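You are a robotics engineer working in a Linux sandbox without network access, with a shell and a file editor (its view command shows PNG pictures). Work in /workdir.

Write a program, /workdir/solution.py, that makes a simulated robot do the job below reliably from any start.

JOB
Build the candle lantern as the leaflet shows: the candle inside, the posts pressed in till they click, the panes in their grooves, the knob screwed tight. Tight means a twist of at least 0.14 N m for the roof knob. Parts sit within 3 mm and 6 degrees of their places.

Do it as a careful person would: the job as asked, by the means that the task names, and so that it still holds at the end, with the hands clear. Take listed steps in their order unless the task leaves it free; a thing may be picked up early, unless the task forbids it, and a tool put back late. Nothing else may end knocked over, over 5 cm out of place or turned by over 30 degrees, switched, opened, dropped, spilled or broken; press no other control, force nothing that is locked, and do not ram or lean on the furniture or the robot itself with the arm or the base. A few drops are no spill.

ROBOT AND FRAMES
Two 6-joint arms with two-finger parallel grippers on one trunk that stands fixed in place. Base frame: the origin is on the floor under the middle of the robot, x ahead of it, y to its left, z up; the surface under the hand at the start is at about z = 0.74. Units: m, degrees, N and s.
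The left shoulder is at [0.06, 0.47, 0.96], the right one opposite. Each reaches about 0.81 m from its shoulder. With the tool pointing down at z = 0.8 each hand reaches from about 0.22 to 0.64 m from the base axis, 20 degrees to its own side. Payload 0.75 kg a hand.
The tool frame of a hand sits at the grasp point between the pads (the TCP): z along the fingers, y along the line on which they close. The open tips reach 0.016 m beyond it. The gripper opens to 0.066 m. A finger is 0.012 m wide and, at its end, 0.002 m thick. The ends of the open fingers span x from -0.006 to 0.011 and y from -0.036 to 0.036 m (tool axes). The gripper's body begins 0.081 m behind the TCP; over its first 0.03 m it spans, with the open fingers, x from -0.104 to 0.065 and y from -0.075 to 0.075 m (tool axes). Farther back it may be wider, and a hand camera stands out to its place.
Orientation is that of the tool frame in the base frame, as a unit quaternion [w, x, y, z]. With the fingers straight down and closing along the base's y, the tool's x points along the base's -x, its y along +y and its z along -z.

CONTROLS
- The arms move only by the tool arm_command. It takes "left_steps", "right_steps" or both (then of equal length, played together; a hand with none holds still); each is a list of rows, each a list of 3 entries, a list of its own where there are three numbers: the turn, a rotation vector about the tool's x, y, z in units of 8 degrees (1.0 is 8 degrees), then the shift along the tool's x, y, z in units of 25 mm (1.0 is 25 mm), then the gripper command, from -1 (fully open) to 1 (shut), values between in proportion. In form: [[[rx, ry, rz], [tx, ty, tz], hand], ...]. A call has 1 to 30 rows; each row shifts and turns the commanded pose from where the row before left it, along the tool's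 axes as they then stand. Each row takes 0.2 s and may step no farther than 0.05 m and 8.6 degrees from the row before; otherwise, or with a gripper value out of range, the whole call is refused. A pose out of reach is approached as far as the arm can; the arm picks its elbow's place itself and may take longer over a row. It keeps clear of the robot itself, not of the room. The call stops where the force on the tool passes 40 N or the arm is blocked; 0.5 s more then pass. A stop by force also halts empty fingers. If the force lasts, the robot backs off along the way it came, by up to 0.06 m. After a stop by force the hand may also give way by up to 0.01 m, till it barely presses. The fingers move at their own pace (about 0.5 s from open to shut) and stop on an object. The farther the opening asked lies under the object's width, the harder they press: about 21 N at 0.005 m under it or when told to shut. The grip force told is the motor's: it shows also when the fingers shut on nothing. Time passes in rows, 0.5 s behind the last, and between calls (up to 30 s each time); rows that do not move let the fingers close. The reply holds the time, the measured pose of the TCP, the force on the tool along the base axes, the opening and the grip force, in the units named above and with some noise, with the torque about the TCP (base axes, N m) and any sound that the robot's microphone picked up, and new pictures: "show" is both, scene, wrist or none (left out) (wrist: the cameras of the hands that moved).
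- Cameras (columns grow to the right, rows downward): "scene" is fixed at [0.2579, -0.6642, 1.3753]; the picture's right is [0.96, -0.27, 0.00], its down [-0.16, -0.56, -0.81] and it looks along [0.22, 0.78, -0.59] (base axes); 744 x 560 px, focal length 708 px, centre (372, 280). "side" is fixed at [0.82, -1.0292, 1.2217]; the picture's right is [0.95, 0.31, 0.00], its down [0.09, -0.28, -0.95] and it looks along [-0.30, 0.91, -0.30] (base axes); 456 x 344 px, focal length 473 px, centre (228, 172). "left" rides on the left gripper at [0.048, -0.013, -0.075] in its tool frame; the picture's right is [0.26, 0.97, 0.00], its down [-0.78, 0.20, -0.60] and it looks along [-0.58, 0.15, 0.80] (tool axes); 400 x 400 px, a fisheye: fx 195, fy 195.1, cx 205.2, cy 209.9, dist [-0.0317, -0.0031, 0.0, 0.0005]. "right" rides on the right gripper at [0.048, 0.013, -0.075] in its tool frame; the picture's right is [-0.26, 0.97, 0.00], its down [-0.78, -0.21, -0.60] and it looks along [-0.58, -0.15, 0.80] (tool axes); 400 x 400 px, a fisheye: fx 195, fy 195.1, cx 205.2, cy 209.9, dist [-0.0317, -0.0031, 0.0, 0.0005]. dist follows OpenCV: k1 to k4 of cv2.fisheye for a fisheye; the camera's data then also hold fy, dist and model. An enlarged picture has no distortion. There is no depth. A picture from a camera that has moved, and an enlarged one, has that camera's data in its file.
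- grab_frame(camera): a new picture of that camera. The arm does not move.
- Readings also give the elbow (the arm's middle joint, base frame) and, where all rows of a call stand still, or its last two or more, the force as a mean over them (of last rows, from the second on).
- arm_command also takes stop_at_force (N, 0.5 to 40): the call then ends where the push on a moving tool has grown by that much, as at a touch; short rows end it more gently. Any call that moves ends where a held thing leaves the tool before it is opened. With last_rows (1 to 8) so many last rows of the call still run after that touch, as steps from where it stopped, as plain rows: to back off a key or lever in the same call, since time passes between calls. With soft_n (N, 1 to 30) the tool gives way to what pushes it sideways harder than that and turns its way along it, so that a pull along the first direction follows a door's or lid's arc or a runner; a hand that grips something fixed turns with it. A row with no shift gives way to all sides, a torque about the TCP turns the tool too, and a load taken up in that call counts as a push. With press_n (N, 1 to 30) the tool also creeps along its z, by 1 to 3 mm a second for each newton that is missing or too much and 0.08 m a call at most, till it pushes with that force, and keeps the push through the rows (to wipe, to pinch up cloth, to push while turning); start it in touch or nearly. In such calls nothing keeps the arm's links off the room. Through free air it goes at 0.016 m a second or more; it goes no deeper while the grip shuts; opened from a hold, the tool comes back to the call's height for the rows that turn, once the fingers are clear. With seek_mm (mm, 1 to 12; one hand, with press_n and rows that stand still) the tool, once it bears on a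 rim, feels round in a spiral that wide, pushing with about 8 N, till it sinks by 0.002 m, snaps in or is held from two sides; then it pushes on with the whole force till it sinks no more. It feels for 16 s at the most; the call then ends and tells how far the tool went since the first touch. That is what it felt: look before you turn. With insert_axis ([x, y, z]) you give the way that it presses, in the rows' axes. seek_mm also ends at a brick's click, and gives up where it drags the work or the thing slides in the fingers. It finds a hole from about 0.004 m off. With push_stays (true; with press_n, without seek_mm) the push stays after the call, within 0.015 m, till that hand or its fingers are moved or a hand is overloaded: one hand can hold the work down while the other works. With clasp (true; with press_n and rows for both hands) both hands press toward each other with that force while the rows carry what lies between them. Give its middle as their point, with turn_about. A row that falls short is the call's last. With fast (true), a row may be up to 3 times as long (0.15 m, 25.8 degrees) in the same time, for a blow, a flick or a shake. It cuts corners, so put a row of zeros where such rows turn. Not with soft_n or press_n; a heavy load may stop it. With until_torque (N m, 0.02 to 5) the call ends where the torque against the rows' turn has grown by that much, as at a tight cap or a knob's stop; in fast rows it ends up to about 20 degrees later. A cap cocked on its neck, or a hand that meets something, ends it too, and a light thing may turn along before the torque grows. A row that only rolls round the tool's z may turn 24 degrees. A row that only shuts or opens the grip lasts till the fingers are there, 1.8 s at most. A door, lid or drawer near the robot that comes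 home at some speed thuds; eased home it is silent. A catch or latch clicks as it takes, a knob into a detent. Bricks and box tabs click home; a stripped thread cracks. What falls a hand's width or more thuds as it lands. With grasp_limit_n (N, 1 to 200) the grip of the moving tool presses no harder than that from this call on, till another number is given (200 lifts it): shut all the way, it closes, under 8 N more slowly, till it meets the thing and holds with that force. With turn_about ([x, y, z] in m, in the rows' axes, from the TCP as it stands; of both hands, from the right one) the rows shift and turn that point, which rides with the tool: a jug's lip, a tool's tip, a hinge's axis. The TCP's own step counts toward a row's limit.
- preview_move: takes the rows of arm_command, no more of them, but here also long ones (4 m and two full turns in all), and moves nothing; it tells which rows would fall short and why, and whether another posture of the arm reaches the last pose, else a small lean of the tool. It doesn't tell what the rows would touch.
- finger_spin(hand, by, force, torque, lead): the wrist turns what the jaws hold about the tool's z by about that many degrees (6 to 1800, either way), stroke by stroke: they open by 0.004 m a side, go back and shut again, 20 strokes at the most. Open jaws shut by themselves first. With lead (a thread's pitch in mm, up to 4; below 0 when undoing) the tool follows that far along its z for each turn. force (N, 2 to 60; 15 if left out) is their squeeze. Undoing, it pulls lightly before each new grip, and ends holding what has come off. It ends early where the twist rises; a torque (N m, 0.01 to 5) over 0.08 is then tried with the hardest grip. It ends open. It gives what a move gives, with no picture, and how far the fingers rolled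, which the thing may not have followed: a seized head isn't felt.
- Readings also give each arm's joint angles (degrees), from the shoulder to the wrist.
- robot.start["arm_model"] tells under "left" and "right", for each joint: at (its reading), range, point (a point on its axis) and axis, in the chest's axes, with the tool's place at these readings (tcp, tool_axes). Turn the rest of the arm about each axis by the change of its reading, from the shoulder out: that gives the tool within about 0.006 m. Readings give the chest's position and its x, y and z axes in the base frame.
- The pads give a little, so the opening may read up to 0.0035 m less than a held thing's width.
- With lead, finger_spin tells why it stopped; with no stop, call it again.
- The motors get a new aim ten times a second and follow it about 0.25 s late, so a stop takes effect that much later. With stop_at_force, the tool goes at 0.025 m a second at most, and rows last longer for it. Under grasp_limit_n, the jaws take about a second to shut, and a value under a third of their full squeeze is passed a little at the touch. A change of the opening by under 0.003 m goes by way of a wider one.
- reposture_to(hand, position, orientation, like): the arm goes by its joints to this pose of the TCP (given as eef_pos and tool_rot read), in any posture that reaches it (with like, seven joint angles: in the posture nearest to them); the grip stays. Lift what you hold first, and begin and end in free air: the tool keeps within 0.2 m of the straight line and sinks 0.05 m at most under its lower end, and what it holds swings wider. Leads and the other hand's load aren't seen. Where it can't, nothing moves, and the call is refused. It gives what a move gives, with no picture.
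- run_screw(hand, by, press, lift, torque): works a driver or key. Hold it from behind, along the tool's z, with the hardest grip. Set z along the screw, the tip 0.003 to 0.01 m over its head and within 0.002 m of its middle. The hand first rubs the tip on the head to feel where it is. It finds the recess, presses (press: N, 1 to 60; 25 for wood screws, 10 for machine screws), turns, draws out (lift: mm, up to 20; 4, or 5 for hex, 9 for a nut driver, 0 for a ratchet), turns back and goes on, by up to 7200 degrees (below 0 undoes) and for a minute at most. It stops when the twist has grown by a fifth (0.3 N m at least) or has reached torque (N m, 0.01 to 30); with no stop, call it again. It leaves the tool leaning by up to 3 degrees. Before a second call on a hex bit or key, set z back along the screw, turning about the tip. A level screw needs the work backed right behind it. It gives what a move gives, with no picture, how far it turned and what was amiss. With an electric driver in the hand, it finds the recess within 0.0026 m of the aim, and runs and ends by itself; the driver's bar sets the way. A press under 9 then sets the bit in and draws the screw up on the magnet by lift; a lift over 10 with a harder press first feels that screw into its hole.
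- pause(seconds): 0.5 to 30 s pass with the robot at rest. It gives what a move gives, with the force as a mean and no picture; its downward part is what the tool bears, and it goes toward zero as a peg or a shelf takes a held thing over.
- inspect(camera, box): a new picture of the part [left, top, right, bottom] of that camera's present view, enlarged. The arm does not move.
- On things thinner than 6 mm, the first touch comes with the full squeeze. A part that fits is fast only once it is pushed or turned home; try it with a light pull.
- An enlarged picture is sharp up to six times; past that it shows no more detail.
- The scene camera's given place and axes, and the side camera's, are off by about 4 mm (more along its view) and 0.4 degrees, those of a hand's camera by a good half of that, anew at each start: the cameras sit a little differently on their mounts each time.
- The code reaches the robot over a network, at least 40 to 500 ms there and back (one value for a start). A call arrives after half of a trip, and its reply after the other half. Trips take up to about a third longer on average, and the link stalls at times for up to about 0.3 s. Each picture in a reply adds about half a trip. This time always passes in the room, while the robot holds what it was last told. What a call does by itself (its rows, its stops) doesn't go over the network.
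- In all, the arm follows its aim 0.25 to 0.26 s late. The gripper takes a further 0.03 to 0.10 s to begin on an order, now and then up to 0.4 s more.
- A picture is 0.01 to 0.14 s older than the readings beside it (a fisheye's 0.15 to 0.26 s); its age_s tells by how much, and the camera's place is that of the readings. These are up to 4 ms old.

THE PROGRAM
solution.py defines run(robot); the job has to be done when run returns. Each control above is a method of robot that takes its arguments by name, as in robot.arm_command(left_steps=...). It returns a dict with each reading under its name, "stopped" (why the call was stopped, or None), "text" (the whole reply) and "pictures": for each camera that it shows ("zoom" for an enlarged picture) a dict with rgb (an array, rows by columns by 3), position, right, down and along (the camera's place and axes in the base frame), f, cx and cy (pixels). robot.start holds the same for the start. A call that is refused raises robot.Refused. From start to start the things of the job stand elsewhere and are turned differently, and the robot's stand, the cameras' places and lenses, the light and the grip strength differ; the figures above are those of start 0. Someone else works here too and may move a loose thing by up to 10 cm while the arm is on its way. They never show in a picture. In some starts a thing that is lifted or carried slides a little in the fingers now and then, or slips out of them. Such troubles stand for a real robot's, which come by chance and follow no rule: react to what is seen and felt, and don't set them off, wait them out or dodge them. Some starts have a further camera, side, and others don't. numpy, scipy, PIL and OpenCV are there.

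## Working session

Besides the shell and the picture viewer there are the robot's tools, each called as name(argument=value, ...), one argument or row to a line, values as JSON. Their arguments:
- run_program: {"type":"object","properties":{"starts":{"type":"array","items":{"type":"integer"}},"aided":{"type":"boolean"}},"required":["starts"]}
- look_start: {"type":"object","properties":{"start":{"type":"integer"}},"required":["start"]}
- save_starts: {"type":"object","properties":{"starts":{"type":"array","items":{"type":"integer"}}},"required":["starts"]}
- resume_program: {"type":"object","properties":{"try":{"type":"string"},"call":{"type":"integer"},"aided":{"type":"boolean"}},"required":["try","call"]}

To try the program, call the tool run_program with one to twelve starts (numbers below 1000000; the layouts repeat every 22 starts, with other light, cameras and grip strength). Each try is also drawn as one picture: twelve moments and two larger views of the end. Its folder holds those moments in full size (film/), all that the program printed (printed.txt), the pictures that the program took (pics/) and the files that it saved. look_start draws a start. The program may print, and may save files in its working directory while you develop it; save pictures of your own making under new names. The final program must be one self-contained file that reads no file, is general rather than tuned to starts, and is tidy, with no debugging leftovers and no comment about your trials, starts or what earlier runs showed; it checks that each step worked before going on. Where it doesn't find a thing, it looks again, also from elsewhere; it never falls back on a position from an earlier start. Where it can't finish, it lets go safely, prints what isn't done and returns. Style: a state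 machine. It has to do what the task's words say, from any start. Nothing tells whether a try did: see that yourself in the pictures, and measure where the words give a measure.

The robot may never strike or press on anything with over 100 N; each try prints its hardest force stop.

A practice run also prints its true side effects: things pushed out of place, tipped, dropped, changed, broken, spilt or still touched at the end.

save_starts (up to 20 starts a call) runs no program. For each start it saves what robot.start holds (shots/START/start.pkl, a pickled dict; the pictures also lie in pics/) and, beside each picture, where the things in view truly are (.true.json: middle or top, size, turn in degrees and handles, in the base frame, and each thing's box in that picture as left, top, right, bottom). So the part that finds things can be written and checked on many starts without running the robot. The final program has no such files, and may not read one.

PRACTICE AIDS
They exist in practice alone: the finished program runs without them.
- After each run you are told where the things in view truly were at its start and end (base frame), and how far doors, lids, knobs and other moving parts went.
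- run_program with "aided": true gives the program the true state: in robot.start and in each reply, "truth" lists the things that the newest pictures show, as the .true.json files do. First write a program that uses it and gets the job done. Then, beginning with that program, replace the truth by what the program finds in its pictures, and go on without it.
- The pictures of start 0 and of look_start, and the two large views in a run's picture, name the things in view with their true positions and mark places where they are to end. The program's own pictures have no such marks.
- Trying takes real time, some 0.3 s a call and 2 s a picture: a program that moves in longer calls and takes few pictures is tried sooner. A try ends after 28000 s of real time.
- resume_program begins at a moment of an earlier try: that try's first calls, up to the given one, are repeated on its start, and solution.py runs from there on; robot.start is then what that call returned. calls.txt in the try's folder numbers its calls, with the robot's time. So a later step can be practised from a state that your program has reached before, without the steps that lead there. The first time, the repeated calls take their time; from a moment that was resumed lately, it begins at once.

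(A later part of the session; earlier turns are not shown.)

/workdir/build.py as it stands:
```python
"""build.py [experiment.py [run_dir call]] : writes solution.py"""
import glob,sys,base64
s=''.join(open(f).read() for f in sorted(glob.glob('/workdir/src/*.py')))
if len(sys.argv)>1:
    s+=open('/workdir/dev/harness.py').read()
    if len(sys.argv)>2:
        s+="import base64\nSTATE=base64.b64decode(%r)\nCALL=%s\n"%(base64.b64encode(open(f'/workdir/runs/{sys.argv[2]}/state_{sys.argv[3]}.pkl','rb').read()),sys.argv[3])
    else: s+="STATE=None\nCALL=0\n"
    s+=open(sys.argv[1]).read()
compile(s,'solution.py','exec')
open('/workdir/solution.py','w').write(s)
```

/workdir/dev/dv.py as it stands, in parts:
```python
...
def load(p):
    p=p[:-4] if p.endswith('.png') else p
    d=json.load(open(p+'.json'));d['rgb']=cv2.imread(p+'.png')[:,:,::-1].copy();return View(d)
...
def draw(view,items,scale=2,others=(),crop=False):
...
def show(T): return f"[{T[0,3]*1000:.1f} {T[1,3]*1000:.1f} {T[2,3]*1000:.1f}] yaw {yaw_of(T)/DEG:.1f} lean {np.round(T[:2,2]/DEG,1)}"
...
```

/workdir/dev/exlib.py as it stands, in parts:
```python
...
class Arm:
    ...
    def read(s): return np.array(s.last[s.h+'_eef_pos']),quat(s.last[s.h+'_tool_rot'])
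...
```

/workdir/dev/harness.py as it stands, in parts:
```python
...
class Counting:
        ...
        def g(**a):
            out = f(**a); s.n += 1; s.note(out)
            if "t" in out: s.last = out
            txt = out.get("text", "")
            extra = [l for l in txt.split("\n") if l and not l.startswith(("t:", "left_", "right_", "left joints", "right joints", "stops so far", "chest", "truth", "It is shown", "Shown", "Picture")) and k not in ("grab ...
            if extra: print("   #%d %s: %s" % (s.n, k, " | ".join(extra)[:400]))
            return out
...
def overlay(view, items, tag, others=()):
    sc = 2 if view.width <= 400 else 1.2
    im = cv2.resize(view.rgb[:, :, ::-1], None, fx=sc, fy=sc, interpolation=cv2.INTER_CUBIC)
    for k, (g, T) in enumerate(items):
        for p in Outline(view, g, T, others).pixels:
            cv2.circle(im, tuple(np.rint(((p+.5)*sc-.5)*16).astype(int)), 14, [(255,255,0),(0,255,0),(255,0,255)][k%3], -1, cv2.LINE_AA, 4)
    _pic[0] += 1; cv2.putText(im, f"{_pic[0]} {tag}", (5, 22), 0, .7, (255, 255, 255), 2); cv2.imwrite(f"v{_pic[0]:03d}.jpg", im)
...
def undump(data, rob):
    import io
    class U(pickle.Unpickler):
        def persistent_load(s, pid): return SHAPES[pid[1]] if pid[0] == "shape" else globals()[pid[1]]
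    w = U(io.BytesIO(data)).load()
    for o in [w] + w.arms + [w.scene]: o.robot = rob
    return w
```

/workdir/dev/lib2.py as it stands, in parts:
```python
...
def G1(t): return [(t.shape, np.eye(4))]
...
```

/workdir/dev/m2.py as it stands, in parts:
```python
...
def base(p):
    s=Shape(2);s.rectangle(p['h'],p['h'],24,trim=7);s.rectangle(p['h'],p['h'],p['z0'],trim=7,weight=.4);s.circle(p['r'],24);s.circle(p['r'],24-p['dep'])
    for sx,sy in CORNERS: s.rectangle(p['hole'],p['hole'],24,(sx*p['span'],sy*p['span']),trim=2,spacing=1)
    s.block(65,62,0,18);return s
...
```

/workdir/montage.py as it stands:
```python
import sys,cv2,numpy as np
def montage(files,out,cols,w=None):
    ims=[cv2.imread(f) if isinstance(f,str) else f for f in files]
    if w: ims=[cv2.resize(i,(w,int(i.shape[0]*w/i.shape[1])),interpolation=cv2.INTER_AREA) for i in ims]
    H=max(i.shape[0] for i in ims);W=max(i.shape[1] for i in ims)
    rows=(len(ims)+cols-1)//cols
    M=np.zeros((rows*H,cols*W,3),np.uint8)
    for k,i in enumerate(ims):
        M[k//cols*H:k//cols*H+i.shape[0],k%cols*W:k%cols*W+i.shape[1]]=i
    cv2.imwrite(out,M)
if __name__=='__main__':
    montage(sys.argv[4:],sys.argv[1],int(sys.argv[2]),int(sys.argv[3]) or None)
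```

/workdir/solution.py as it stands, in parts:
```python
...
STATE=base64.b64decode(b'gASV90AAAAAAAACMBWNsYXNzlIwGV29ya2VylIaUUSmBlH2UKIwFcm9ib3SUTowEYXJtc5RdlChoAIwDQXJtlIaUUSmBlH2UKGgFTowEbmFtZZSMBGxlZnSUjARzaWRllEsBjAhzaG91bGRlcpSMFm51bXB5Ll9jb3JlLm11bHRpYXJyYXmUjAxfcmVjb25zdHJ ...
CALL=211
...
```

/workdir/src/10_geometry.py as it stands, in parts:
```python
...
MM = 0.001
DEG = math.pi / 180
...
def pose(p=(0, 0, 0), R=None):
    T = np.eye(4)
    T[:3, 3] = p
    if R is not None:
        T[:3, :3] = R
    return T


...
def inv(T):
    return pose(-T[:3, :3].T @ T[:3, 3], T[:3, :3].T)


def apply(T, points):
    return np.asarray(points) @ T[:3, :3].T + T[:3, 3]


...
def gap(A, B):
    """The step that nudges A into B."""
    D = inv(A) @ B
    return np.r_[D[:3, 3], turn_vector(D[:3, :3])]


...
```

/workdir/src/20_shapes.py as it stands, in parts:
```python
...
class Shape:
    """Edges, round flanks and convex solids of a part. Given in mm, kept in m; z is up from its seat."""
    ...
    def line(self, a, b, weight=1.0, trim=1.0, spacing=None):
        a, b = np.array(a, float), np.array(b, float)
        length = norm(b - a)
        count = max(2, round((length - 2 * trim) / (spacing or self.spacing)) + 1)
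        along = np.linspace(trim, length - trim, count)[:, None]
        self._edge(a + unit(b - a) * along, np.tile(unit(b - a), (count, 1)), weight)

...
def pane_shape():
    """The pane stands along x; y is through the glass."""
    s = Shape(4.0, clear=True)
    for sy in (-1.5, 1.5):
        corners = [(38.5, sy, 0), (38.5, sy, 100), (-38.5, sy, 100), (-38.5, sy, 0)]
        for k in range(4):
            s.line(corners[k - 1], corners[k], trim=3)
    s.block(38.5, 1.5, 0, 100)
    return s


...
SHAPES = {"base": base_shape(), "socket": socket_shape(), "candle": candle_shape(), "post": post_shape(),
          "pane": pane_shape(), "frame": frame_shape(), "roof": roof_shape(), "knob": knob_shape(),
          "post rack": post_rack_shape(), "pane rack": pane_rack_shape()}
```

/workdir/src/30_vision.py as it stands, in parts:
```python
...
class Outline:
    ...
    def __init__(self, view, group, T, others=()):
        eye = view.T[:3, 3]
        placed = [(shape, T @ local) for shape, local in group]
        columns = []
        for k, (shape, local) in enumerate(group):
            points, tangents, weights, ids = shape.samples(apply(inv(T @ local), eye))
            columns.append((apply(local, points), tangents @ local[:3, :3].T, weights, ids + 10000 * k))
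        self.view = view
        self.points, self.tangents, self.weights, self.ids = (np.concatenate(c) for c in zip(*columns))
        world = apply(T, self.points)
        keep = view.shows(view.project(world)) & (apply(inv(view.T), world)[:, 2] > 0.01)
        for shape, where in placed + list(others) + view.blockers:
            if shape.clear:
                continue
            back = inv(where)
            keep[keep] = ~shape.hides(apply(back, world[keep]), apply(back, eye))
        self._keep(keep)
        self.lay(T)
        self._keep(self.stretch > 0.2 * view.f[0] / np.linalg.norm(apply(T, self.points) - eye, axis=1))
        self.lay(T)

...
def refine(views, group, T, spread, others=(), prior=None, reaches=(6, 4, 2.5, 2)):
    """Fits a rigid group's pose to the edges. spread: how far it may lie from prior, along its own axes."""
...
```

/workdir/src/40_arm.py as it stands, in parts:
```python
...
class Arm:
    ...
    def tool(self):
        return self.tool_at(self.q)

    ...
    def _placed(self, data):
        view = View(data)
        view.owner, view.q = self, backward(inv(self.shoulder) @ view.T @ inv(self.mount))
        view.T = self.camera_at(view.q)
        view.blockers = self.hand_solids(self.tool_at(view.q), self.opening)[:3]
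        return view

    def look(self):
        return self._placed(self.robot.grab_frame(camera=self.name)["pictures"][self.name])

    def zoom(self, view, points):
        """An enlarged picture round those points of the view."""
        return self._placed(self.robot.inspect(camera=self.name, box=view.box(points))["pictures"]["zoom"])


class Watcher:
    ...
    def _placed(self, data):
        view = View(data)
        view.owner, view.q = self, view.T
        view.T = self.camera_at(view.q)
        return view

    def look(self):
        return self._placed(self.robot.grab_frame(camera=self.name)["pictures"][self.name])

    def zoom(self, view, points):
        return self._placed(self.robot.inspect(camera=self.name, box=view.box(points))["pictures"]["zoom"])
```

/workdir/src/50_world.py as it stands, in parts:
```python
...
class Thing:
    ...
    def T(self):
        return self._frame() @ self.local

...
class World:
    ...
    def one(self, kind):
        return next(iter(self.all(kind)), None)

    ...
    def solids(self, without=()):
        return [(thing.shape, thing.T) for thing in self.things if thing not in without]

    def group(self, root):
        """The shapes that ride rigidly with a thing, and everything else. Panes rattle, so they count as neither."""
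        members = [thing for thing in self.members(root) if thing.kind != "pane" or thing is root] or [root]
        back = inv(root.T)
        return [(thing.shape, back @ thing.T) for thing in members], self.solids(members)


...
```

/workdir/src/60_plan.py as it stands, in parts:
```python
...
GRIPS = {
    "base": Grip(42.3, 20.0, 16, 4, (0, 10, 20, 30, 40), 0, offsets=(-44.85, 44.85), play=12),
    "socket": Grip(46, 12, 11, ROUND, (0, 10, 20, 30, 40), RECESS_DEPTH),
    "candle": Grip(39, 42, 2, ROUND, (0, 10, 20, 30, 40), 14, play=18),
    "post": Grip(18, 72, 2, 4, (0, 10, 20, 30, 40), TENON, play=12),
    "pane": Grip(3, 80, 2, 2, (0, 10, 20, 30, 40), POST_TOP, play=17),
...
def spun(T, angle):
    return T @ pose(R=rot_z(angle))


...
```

resume_program(
  try="runs/018_start2",
  call=211,
  aided=true,
)

```text
start 2: the program ran to its end; ended at 479 s after 55 calls; force stops 0; side effects: none; picture: runs/019_start2/film.png
truly, at the start (base frame, m): lantern base middle [0.442, 0.034, 0.752], turned 68.0 degrees; candle socket middle [0.299, -0.071, 0.748], turned 113.0 degrees; red pillar candle middle [0.295, -0.246, 0.771], turned -87.0 degrees; amber glass pane middle [0.532, 0.209, 0.796], turned -76.0 degrees; amber glass pane middle [0.574, 0.219, 0.796], turned -76.0 degrees; amber glass pane middle [0.613, 0.228, 0.796], turned -76.0 degrees; amber glass pane middle [0.649, 0.237, 0.796], turned -76.0 degrees; top frame middle [0.464, -0.138, 0.746], turned -1.0 degrees; lantern roof middle [0.615, -0.168, 0.772], turned -163.0 degrees; lantern post middle [0.3, 0.224, 0.809], turned -65.0 degrees; lantern post middle [0.325, 0.17, 0.809], turned -65.0 degrees; lantern post middle [0.355, 0.249, 0.809], turned -65.0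 degrees; lantern post middle [0.38, 0.195, 0.809], turned -65.0 degrees; roof knob middle [0.645, 0.033, 0.751], turned -47.0 degrees; post rack middle [0.34, 0.209, 0.75], turned -65.0 degrees; pane rack middle [0.592, 0.223, 0.752], turned -76.0 degrees
truly, at the end (base frame, m): lantern base middle [0.413, 0.053, 0.752], turned 79.0 degrees; candle socket middle [0.414, 0.053, 0.768], turned 113.0 degrees; red pillar candle middle [0.414, 0.053, 0.794], turned -12.0 degrees; amber glass pane middle [0.406, 0.011, 0.814], turned -11.0 degrees; amber glass pane middle [0.527, 0.027, 0.741], turned -102.0 degrees; amber glass pane middle [0.613, 0.228, 0.796], turned -76.0 degrees; amber glass pane middle [0.649, 0.237, 0.796], turned -76.0 degrees; top frame middle [0.464, -0.138, 0.746], turned -1.0 degrees; lantern roof middle [0.615, -0.168, 0.772], turned -163.0 degrees; lantern post middle [0.465, 0.088, 0.814], turned -10.0 degrees; lantern post middle [0.379, 0.105, 0.814], turned -101.0 degrees; lantern post middle [0.362, 0.018, 0.814], turned -101.0 degrees; lantern post middle [0.448, 0.002, 0.814], turned -11.0 degrees; roof knob middle [0.645, 0.033, 0.751], turned -47.0 degrees; post rack middle [0.339, 0.211, 0.75], turned -64.0 degrees; pane rack middle [0.592, 0.223, 0.752], turned -76.0 degrees
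0.89 942 [-0.26 -0.33  0.  ] [0.   0.   0.03]
  hold 0.59 97 [-0.22 -0.5   2.22] [-0.37  3.6   0.96] off [-3.83 -0.77 95.98] [ 0.13  3.38 -0.8 ]
  lower to 50.0 push None: [-1.6  -2.78 65.98] [-0.7  -0.62 -1.46] F [-2.8  2.8  6.5] open 0.0022
  base 0.87 945 [0.5  0.68 0.  ] [0.   0.   0.06]
  hold 0.69 72 [-0.27  0.82 -3.49] [-0.78 -2.99  0.39] off [ 2.78 -0.98 69.61] [ 0.32 -3.57 -1.67]
  lower to 0.0 push None: [ 1.75 -1.08  5.99] [-0.3  -0.69 -1.54] F [ 0.   0.9 -3. ] open 0.0024
  base 0.85 599 [0.15 0.03 0.  ] [0.   0.   0.24]
  hold 0.9 21 [ 0.52  0.25 -1.37] [-0.88 -1.7  -0.51] off [3.17 0.23 7.29] [ 0.55 -2.32 -1.07]
== state 237 pane t=437.2 cpu=1
plan pane 0.66 left [570.7 220.0 828.1] yaw -76.2 lean [ 2.4 -9.7] -> [448.1 47.0 846.1] yaw -94.4 lean [-0.8 -9.9]
take pane left miss [-0.  -0.1  0.5]
  opening 0.0021 27.8
  hold 0.92 91 [0.87 0.02 0.19] [ 1.34  1.45 -0.16] doubt [0.54 0.49 1.97] [0.23 0.63 0.52]
  base 0.91 1006 [-0.64 -1.05  0.  ] [ 0.    0.   -0.25]
  hold 0.72 89 [-1.5  -0.6   0.13] [-0.65 -1.03  2.13]
  settle [-0.27 -0.4   1.09] part off [ -0.42   0.23 107.91] [-0.28  0.12  0.14]
  base 0.91 993 [0.11 0.4  0.  ] [0.   0.   0.03]
  hold 0.69 90 [-0.27 -0.82  0.14] [0.05 0.18 1.19]
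  settle [ 0.12  0.15 -1.09] part off [  0.16  -0.11 107.09] [-0.11  0.07 -0.11]
== state 252 hover t=462.3 cpu=2
  lower to 95.0 push None: [  0.63   1.74 100.12] [ 0.58 -0.37 -0.16] F [ 7.5 -6.   5.5] open 0.0021
  base 0.91 986 [ 0.22 -0.41  0.  ] [ 0.    0.   -0.02]
  hold 0.77 87 [ 0.31  0.28 -1.74] [-0.1  -1.24 -0.31] off [  1.97   1.73 101.81] [ 0.69 -1.61  0.17]
  lower to 50.0 push None: [-0.29  7.47 57.11] [ 1.03 -0.94  1.19] F [ 0.7 -1.2  0.6] open 0.0021
  base 0.9 914 [ 4.51 -5.83  0.  ] [ 0.    0.   -6.01]
  hold 0.49 69 [ 2.25 -0.25  1.87] [-2.16  3.03 -0.88] off [-7.09  3.22 54.99] [2.69 2.34 8.45]
  lower to 0.0 push None: [ 6.36  6.08 12.92] [ 1.15 -1.2   2.45] F [-6.3  4.5  0.4] open 0.0023
  base 0.89 725 [ 0.55 -0.32  0.  ] [ 0.    0.   -0.05]
  hold 0.6 35 [0.75 0.02 1.14] [-1.38 -0.85 -0.28] off [ 7.47  7.67 11.67] [ 2.48 -1.97  3.1 ]
== state 263 pane t=478.6 cpu=2
   TRUE lantern base [0.413, 0.053, 0.752] 79.0 tilt 0 [0.74, 0.764]
   TRUE amber glass pane [0.406, 0.011, 0.814] -11.0 tilt 0 [0.764, 0.864]
   TRUE amber glass pane [0.527, 0.027, 0.741] -102.0 tilt 90 [0.74, 0.743]
   TRUE amber glass pane [0.613, 0.228, 0.796] -76.0 tilt 2 [0.746, 0.846]
   TRUE amber glass pane [0.649, 0.237, 0.796] -76.0 tilt 2 [0.746, 0.846]
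```

```bash
cd /workdir && cut -c1-190 runs/019_start2/printed.txt | head -16; ls runs/019_start2; python3 montage.py tmp/a.png 4 500 runs/019_start2/v00*.jpg
```

```text
plan pane 0.6 left [532.3 210.3 828.1] yaw -76.2 lean [ 2.4 -9.7] -> [402.3 7.1 846.1] yaw -4.8 lean [ 9.9 -0.8]
take pane left miss [0.2 0.1 0.8]
  opening 0.0021 28.3
  hold 0.94 91 [1.11 0.02 0.34] [ 1.28  1.25 -0.15] doubt [0.54 0.49 1.97] [0.23 0.63 0.52]
  base 0.9 974 [-0.29  0.72  0.  ] [0.   0.   0.13]
  hold 0.67 93 [-0.5  -0.64  1.25] [0.13 0.89 0.98]
  settle [-0.28 -0.34  1.11] part off [  0.25   0.36 107.89] [ 0.15  0.16 -0.1 ]
  base 0.9 986 [-0.17 -0.01  0.  ] [0.   0.   0.03]
  hold 0.65 96 [-1.17 -0.73  1.18] [-0.36 -1.16  2.05]
  settle [-0.25 -0.3  -1.01] part off [  0.22   0.32 107.01] [-0.15  0.22  0.1 ]
== state 226 hover t=420.1 cpu=1
  lower to 95.0 push None: [ 1.19 -1.12 98.01] [-0.22 -0.26  0.08] F [  6.8 -11.1   4.1] open 0.0021
  base 0.89 942 [-0.26 -0.33  0.  ] [0.   0.   0.03]
  hold 0.59 97 [-0.22 -0.5   2.22] [-0.37  3.6   0.96] off [-3.83 -0.77 95.98] [ 0.13  3.38 -0.8 ]
  lower to 50.0 push None: [-1.6  -2.78 65.98] [-0.7  -0.62 -1.46] F [-2.8  2.8  6.5] open 0.0022
  base 0.87 945 [0.5  0.68 0.  ] [0.   0.   0.06]
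calls.txt
film
film.png
pics
printed.txt
solution.py
state_226.pkl
state_237.pkl
state_252.pkl
state_263.pkl
v001.jpg
v002.jpg
v003.jpg
v004.jpg
v005.jpg
v006.jpg
v007.jpg
v008.jpg
```

View /workdir/tmp/a.png

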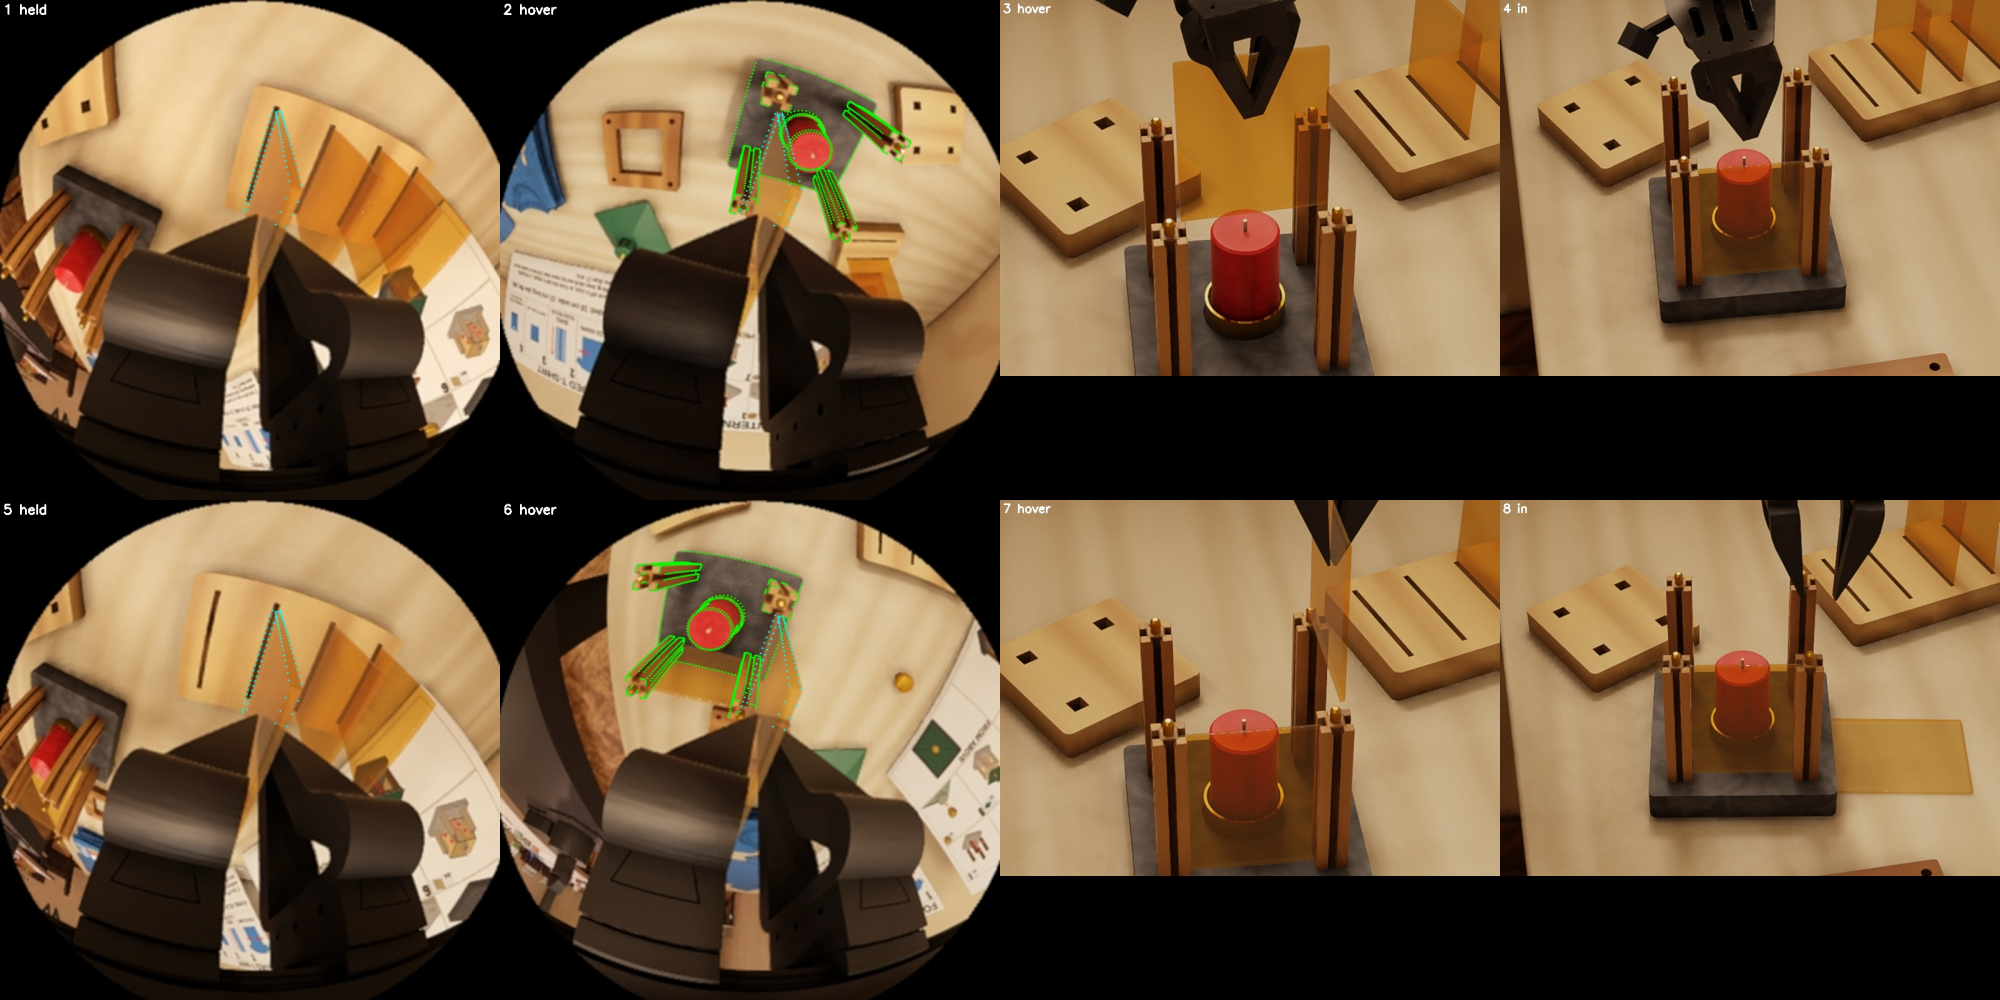

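```bash
cd /workdir && cp dev/lib2.py dev/x5.py && cat >> dev/x5.py <<'E'
def run(robot):
    rob = Counting(robot); rob.n = CALL; w = undump(STATE, rob); W = w.world; base = W.one("base"); arm = w.arms[0]; t = arm.held
    v = arm.look(); k = 0
    def save(z, tag):
        nonlocal k
        overlay(z, [], tag)
    z = arm.zoom(v, apply(t.T, np.array([[.05,0,0],[-.05,0,0],[.04,0,.05]]))); overlay(z, [], "all"); overlay(z, [(G1(t), t.T), (w.world.group(base)[0], base.T)], "all")
    for x in (.04, -.04):
        z = arm.zoom(v, apply(t.T, np.array([[x,0,0]]))); overlay(z, [], "corner")
    sv = w.scene.look()
    for p in ((.044,.044,.126),(-.044,.044,.126),(-.044,-.044,.126),(.044,-.044,.126)):
        z = w.scene.zoom(sv, apply(base.T, np.array([p]))); overlay(z, [], "scene")
E
python3 build.py dev/x5.py 019_start2 252
```

```text
(no output)
```

resume_program(
  try="runs/019_start2",
  call=252,
  aided=true,
)

```text
start 2: the program ran to its end; ended at 464 s after 9 calls; force stops 0; side effects: lantern pane is still touched; picture: runs/020_start2/film.png
truly, at the start (base frame, m): lantern base middle [0.442, 0.034, 0.752], turned 68.0 degrees; candle socket middle [0.299, -0.071, 0.748], turned 113.0 degrees; red pillar candle middle [0.295, -0.246, 0.771], turned -87.0 degrees; amber glass pane middle [0.532, 0.209, 0.796], turned -76.0 degrees; amber glass pane middle [0.574, 0.219, 0.796], turned -76.0 degrees; amber glass pane middle [0.613, 0.228, 0.796], turned -76.0 degrees; amber glass pane middle [0.649, 0.237, 0.796], turned -76.0 degrees; top frame middle [0.464, -0.138, 0.746], turned -1.0 degrees; lantern roof middle [0.615, -0.168, 0.772], turned -163.0 degrees; lantern post middle [0.3, 0.224, 0.809], turned -65.0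 degrees; lantern post middle [0.325, 0.17, 0.809], turned -65.0 degrees; lantern post middle [0.355, 0.249, 0.809], turned -65.0 degrees; lantern post middle [0.38, 0.195, 0.809], turned -65.0 degrees; roof knob middle [0.645, 0.033, 0.751], turned -47.0 degrees; post rack middle [0.34, 0.209, 0.75], turned -65.0 degrees; pane rack middle [0.592, 0.223, 0.752], turned -76.0 degrees
truly, at the end (base frame, m): lantern base middle [0.407, 0.049, 0.752], turned 85.0 degrees; candle socket middle [0.407, 0.05, 0.768], turned 119.0 degrees; red pillar candle middle [0.408, 0.051, 0.794], turned -4.0 degrees; amber glass pane middle [0.403, 0.006, 0.814], turned -5.0 degrees; amber glass pane middle [0.453, 0.046, 0.923], turned -91.0 degrees; amber glass pane middle [0.613, 0.228, 0.796], turned -76.0 degrees; amber glass pane middle [0.649, 0.237, 0.796], turned -76.0 degrees; top frame middle [0.464, -0.138, 0.746], turned -1.0 degrees; lantern roof middle [0.615, -0.168, 0.772], turned -163.0 degrees; lantern post middle [0.454, 0.09, 0.814], turned -4.0 degrees; lantern post middle [0.367, 0.097, 0.814], turned -95.0 degrees; lantern post middle [0.359, 0.009, 0.814], turned -95.0 degrees; lantern post middle [0.447, 0.002, 0.814], turned -5.0 degrees; roof knob middle [0.645, 0.033, 0.751], turned -47.0 degrees; post rack middle [0.339, 0.211, 0.75], turned -64.0 degrees; pane rack middle [0.592, 0.223, 0.752], turned -76.0 degrees
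```

```bash
cd /workdir && python3 montage.py tmp/a.png 3 660 runs/020_start2/v00[1-6].jpg; ls runs/020_start2/pics
```

```text
297_left.json
297_left.png
298_zoom.json
298_zoom.png
299_zoom.json
299_zoom.png
300_zoom.json
300_zoom.png
301_scene.json
301_scene.png
302_zoom.json
302_zoom.png
303_zoom.json
303_zoom.png
304_zoom.json
304_zoom.png
305_zoom.json
305_zoom.png
```

View /workdir/tmp/a.png

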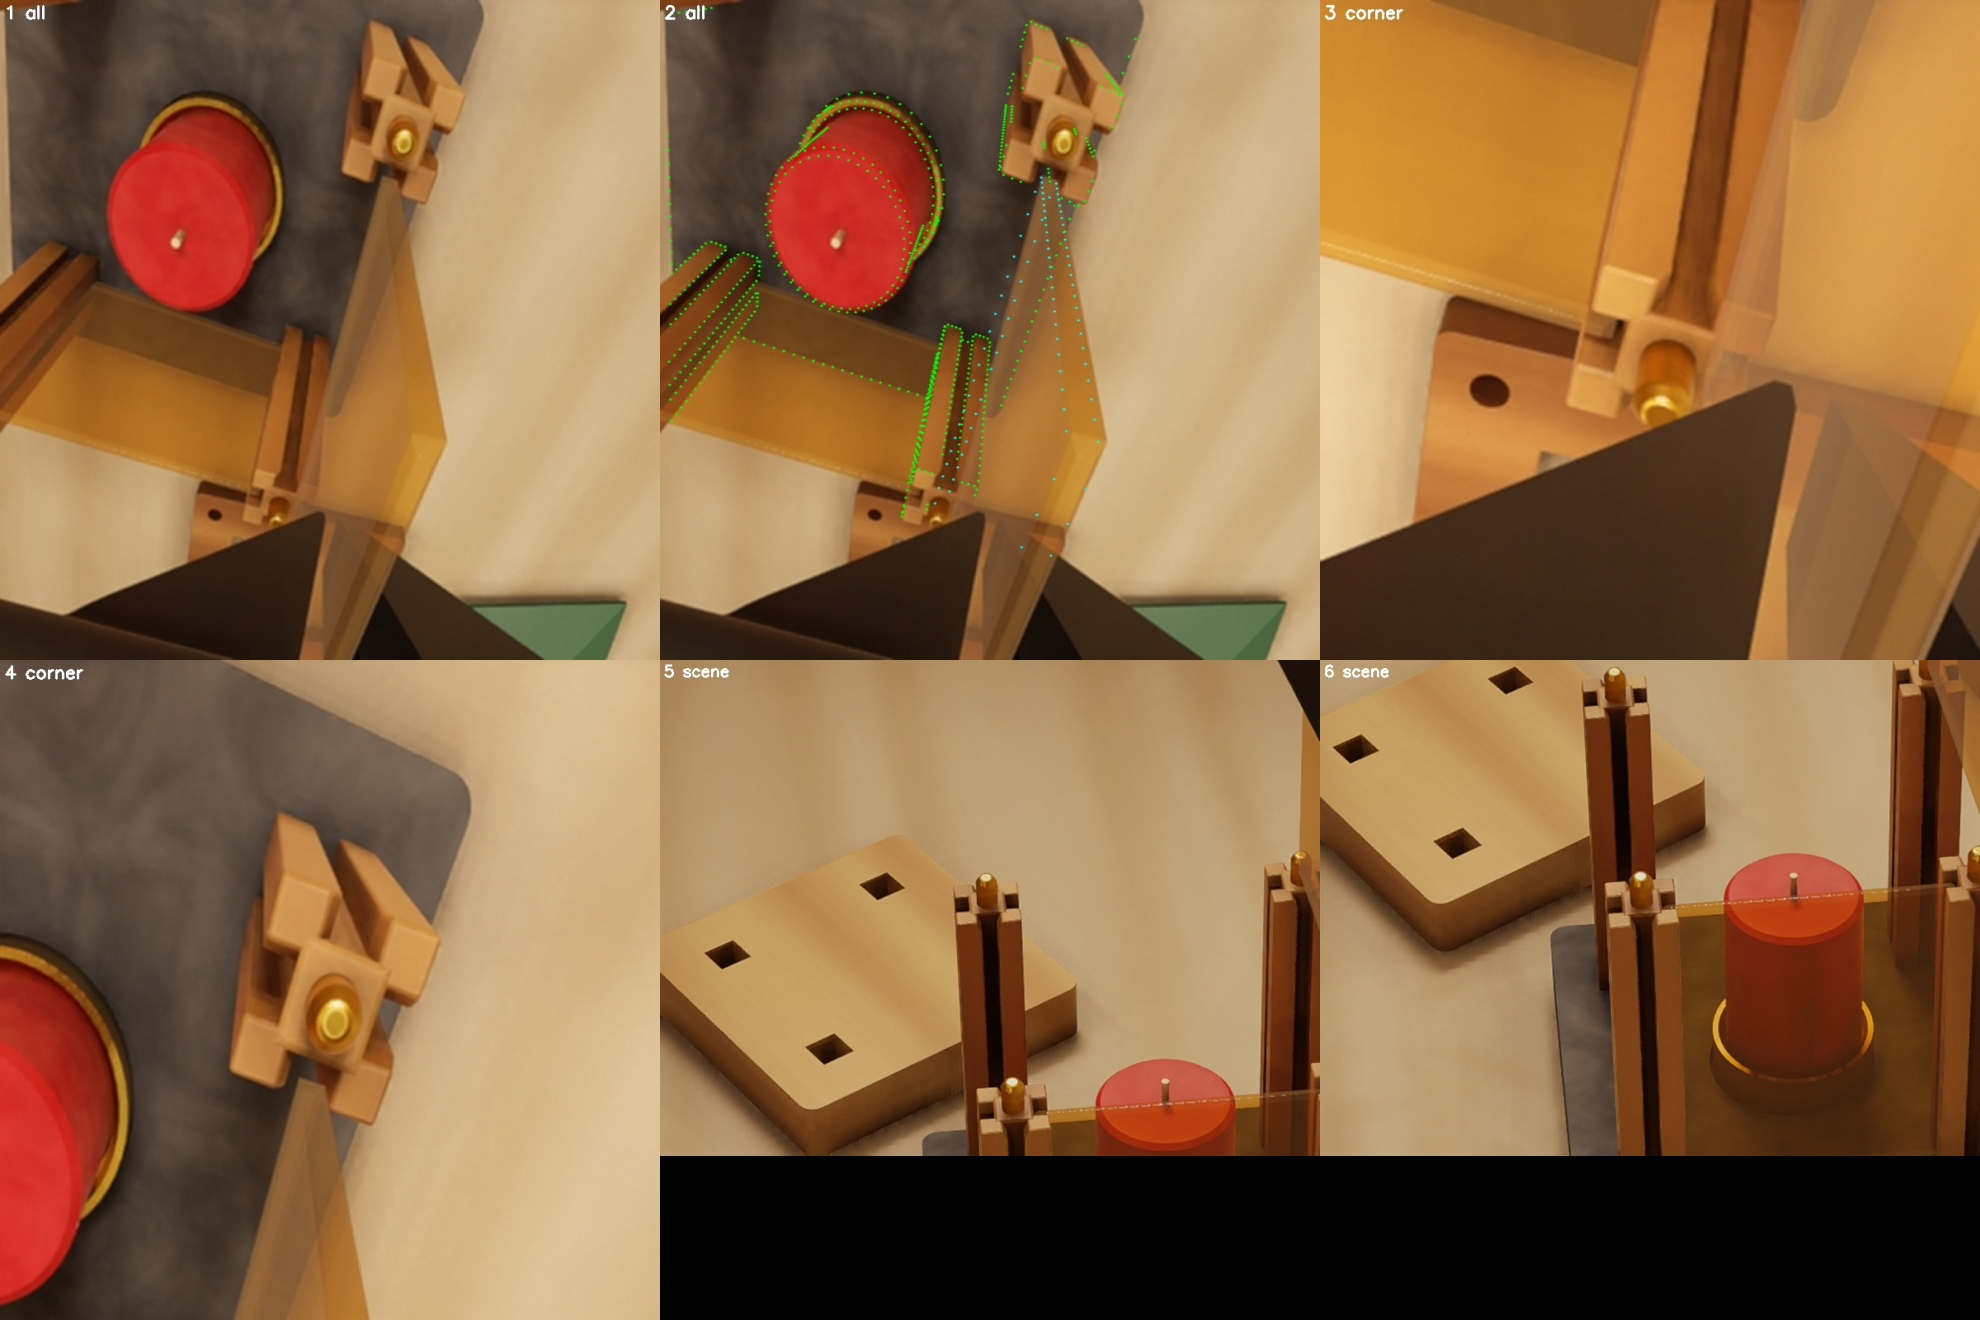

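```bash
cd /workdir && cat >> dev/dv.py <<'E'
def fmt(g): return f"{np.round(g[:3]*1000,2)} {np.round(g[3:]/DEG,2)}"
def state(run,n):
    class U(pickle.Unpickler):
        def persistent_load(s,pid): return SHAPES[pid[1]] if pid[0]=="shape" else globals()[pid[1]]
    return U(open(f'/workdir/runs/{run}/state_{n}.pkl','rb')).load()
def data(p):
    p=p[:-4] if p.endswith('.png') else p
    d=json.load(open(p+'.json'));d['rgb']=cv2.imread(p+'.png')[:,:,::-1].copy();return d
E
cat > dev/t.py <<'E'
exec(open('/workdir/dev/dv.py').read())
w=state('019_start2',252);arm=w.arms[0];t=arm.held
print('est local',fmt(gap(np.eye(4),t.local@inv(inv(GRIPS['pane'].tool(10*DEG,0))))) )
nom=inv(GRIPS['pane'].tool(10*DEG,0))
if (nom[:3,0]@t.local[:3,0])<0: nom=spun(nom,math.pi)
ims=[]
for n in ('297_left','298_zoom'):
    v=arm._placed(data('runs/020_start2/pics/'+n));print(v.rgb.shape,v.f)
    for sp in (np.r_[3*MM,.8*MM,3*MM,1*DEG,4*DEG,.7*DEG],):
        f=refine([v],[(t.shape,nom)],arm.tool,sp,w.world.solids([t]),reaches=(14,10,6,4,2.5,2))
        print(n,f.support,f.count,fmt(gap(arm.tool,f.T)),'doubt',fmt(f.doubt)); print(show(f.T@nom@pose((0,0,.05))))
    ims.append(draw(v,[([(t.shape,nom)],f.T)],800/v.width))
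montage(ims,'tmp/a.png',2)
print(show(w.world.one('base').T))
E
python3 dev/t.py; ls runs/019_start2/pics | tail -40
```

```text
est local [-0.57 -1.35  0.13] [0.79 0.43 3.38]
(400, 400, 3) [195.  195.1]
297_left 0.5063879210220673 91 [ 1.1  -0.1  -0.67] [0.54 1.49 0.74] doubt [0.57 0.47 1.98] [0.24 0.66 0.47]
[449.9 49.0 921.6] yaw -92.0 lean [ 0.3 -1.1]
(400, 400, 3) [387.1 387.1]
298_zoom 0.744747899159664 98 [ 1.87  0.24 -0.36] [ 1.34  2.18 -0.35] doubt [0.36 0.33 1.4 ] [0.15 0.34 0.24]
[449.7 50.1 921.2] yaw -91.1 lean [ 1.3 -1.8]
[404.9 50.4 740.0] yaw 85.4 lean [0. 0.]
265_left.json
265_left.png
267_scene.json
267_scene.png
268_zoom.json
268_zoom.png
270_left.json
270_left.png
272_left.json
272_left.png
274_left.json
274_left.png
278_scene.json
278_scene.png
279_zoom.json
279_zoom.png
281_left.json
281_left.png
286_left.json
286_left.png
288_left.json
288_left.png
290_left.json
290_left.png
294_scene.json
294_scene.png
295_zoom.json
295_zoom.png
297_left.json
297_left.png
299_left.json
299_left.png
301_left.json
301_left.png
305_scene.json
305_scene.png
306_zoom.json
306_zoom.png
307_scene.json
307_scene.png
```

View /workdir/tmp/a.png

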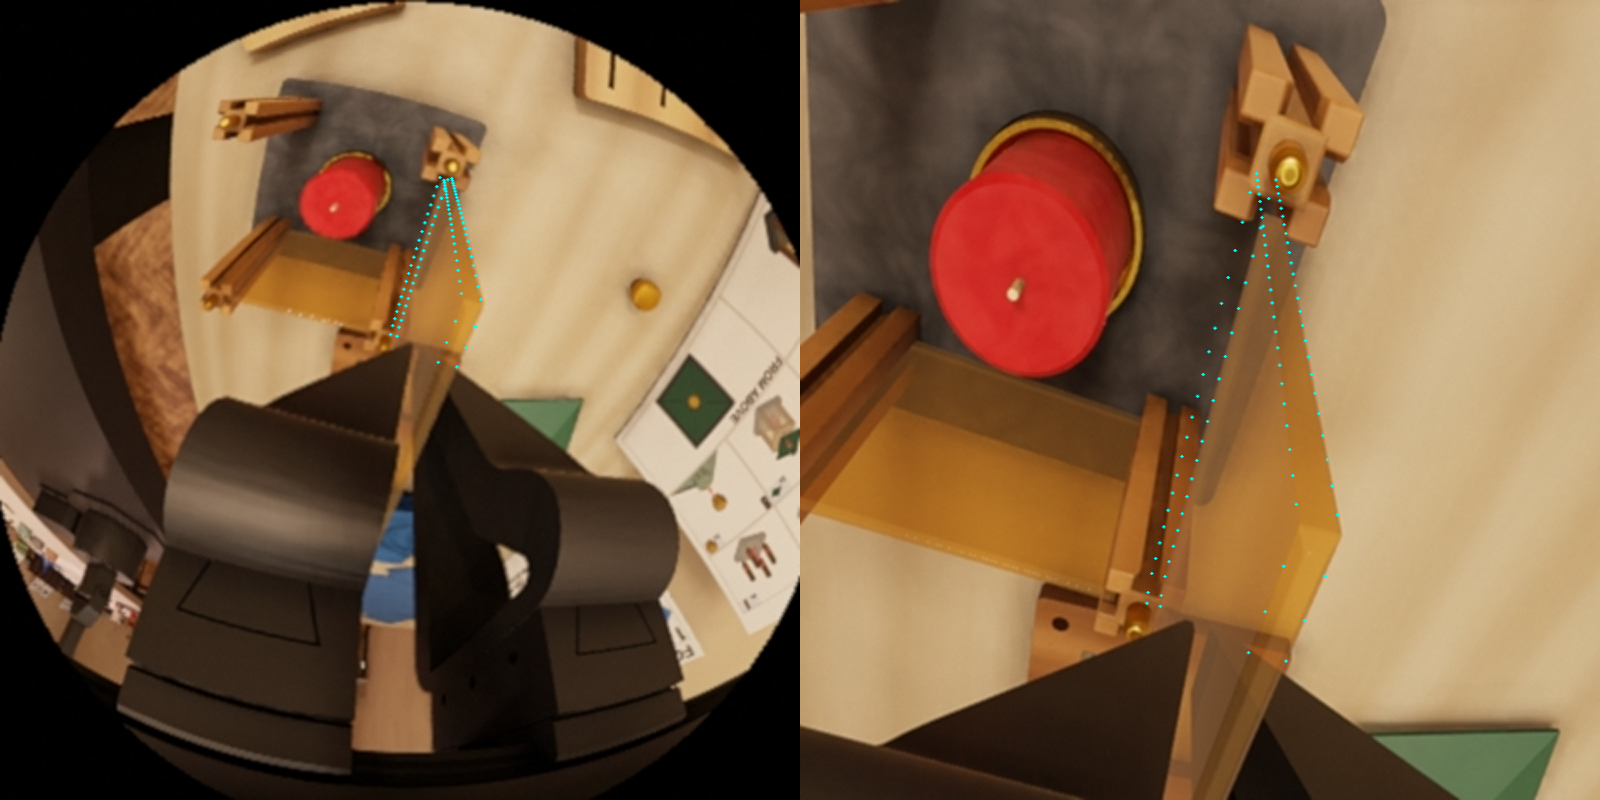

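```bash
cd /workdir && python3 - <<'E'
s=open('src/20_shapes.py').read()
s=s.replace('''    s = Shape(4.0, clear=True)
    for sy in (-1.5, 1.5):
        corners = [(38.5, sy, 0), (38.5, sy, 100), (-38.5, sy, 100), (-38.5, sy, 0)]
        for k in range(4):
            s.line(corners[k - 1], corners[k], trim=3)
''','''    s = Shape(2.0, clear=True)
    corners = [(38.5, 0), (38.5, 100), (-38.5, 100), (-38.5, 0)]
    for (x0, z0), (x1, z1) in zip(corners, corners[1:] + corners[:1]):
        s.line((x0, -1.5, z0), (x0, 1.5, z0), trim=0.8, spacing=0.35)
        for y in (-1.5, 1.5):
            s.line((x0, y, z0), (x1, y, z1), trim=1.5)
''')
open('src/20_shapes.py','w').write(s)
s=open('src/30_vision.py').read()
s=s.replace('''        for shape, where in placed + list(others) + view.blockers:
            if shape.clear:
                continue
''','''        for shape, where in placed + [body for body in others if not body[0].clear] + view.blockers:
''')
open('src/30_vision.py','w').write(s)
E
cat > dev/t.py <<'E'
exec(open('/workdir/dev/dv.py').read())
w=state('019_start2',252);arm=w.arms[0];t=arm.held
nom=inv(GRIPS['pane'].tool(10*DEG,0))
if (nom[:3,0]@t.local[:3,0])<0: nom=spun(nom,math.pi)
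print('nominal',show(arm.tool@nom@pose((0,0,.05))))
ims=[]
for n in (('297_left',),('298_zoom',),('298_zoom','300_zoom')):
    vs=[arm._placed(data('runs/020_start2/pics/'+k)) for k in n];v=vs[-1]
    for sp in (np.r_[2*MM,.8*MM,1.5*MM,.3*DEG,.5*DEG,.25*DEG],):
        f=refine(vs,[(t.shape,nom)],arm.tool,sp,w.world.solids([t]),reaches=(8,6,4,2.5,2))
        print(n,f.support,f.count,fmt(gap(arm.tool,f.T)),'doubt',fmt(f.doubt)); print(show(f.T@nom@pose((0,0,.05))))
    ims.append(draw(v,[([(t.shape,nom)],f.T)],660/v.width))
montage(ims,'tmp/a.png',3)
E
python3 dev/t.py
```

```text
nominal [450.2 47.0 921.1] yaw -91.2 lean [-0.1  0.4]
('297_left',) 0.851063829787234 141 [ 0.88  0.63 -0.79] [-0.07  0.03 -0.03] doubt [0.28 0.26 1.12] [0.14 0.26 0.21]
[450.8 48.0 921.7] yaw -91.2 lean [-0.1  0.3]
('298_zoom',) 0.925 160 [ 0.68  0.87 -1.33] [-0.22 -0.63 -0.15] doubt [0.18 0.2  0.9 ] [0.09 0.16 0.14]
[451.1 47.5 922.3] yaw -91.0 lean [-0.2  1. ]
('298_zoom', '300_zoom') 0.9354838709677419 248 [ 0.76  0.75 -1.93] [-0.27 -0.78 -0.15] doubt [0.15 0.18 0.79] [0.08 0.14 0.12]
[451.1 47.7 922.9] yaw -91.0 lean [-0.3  1.1]
```

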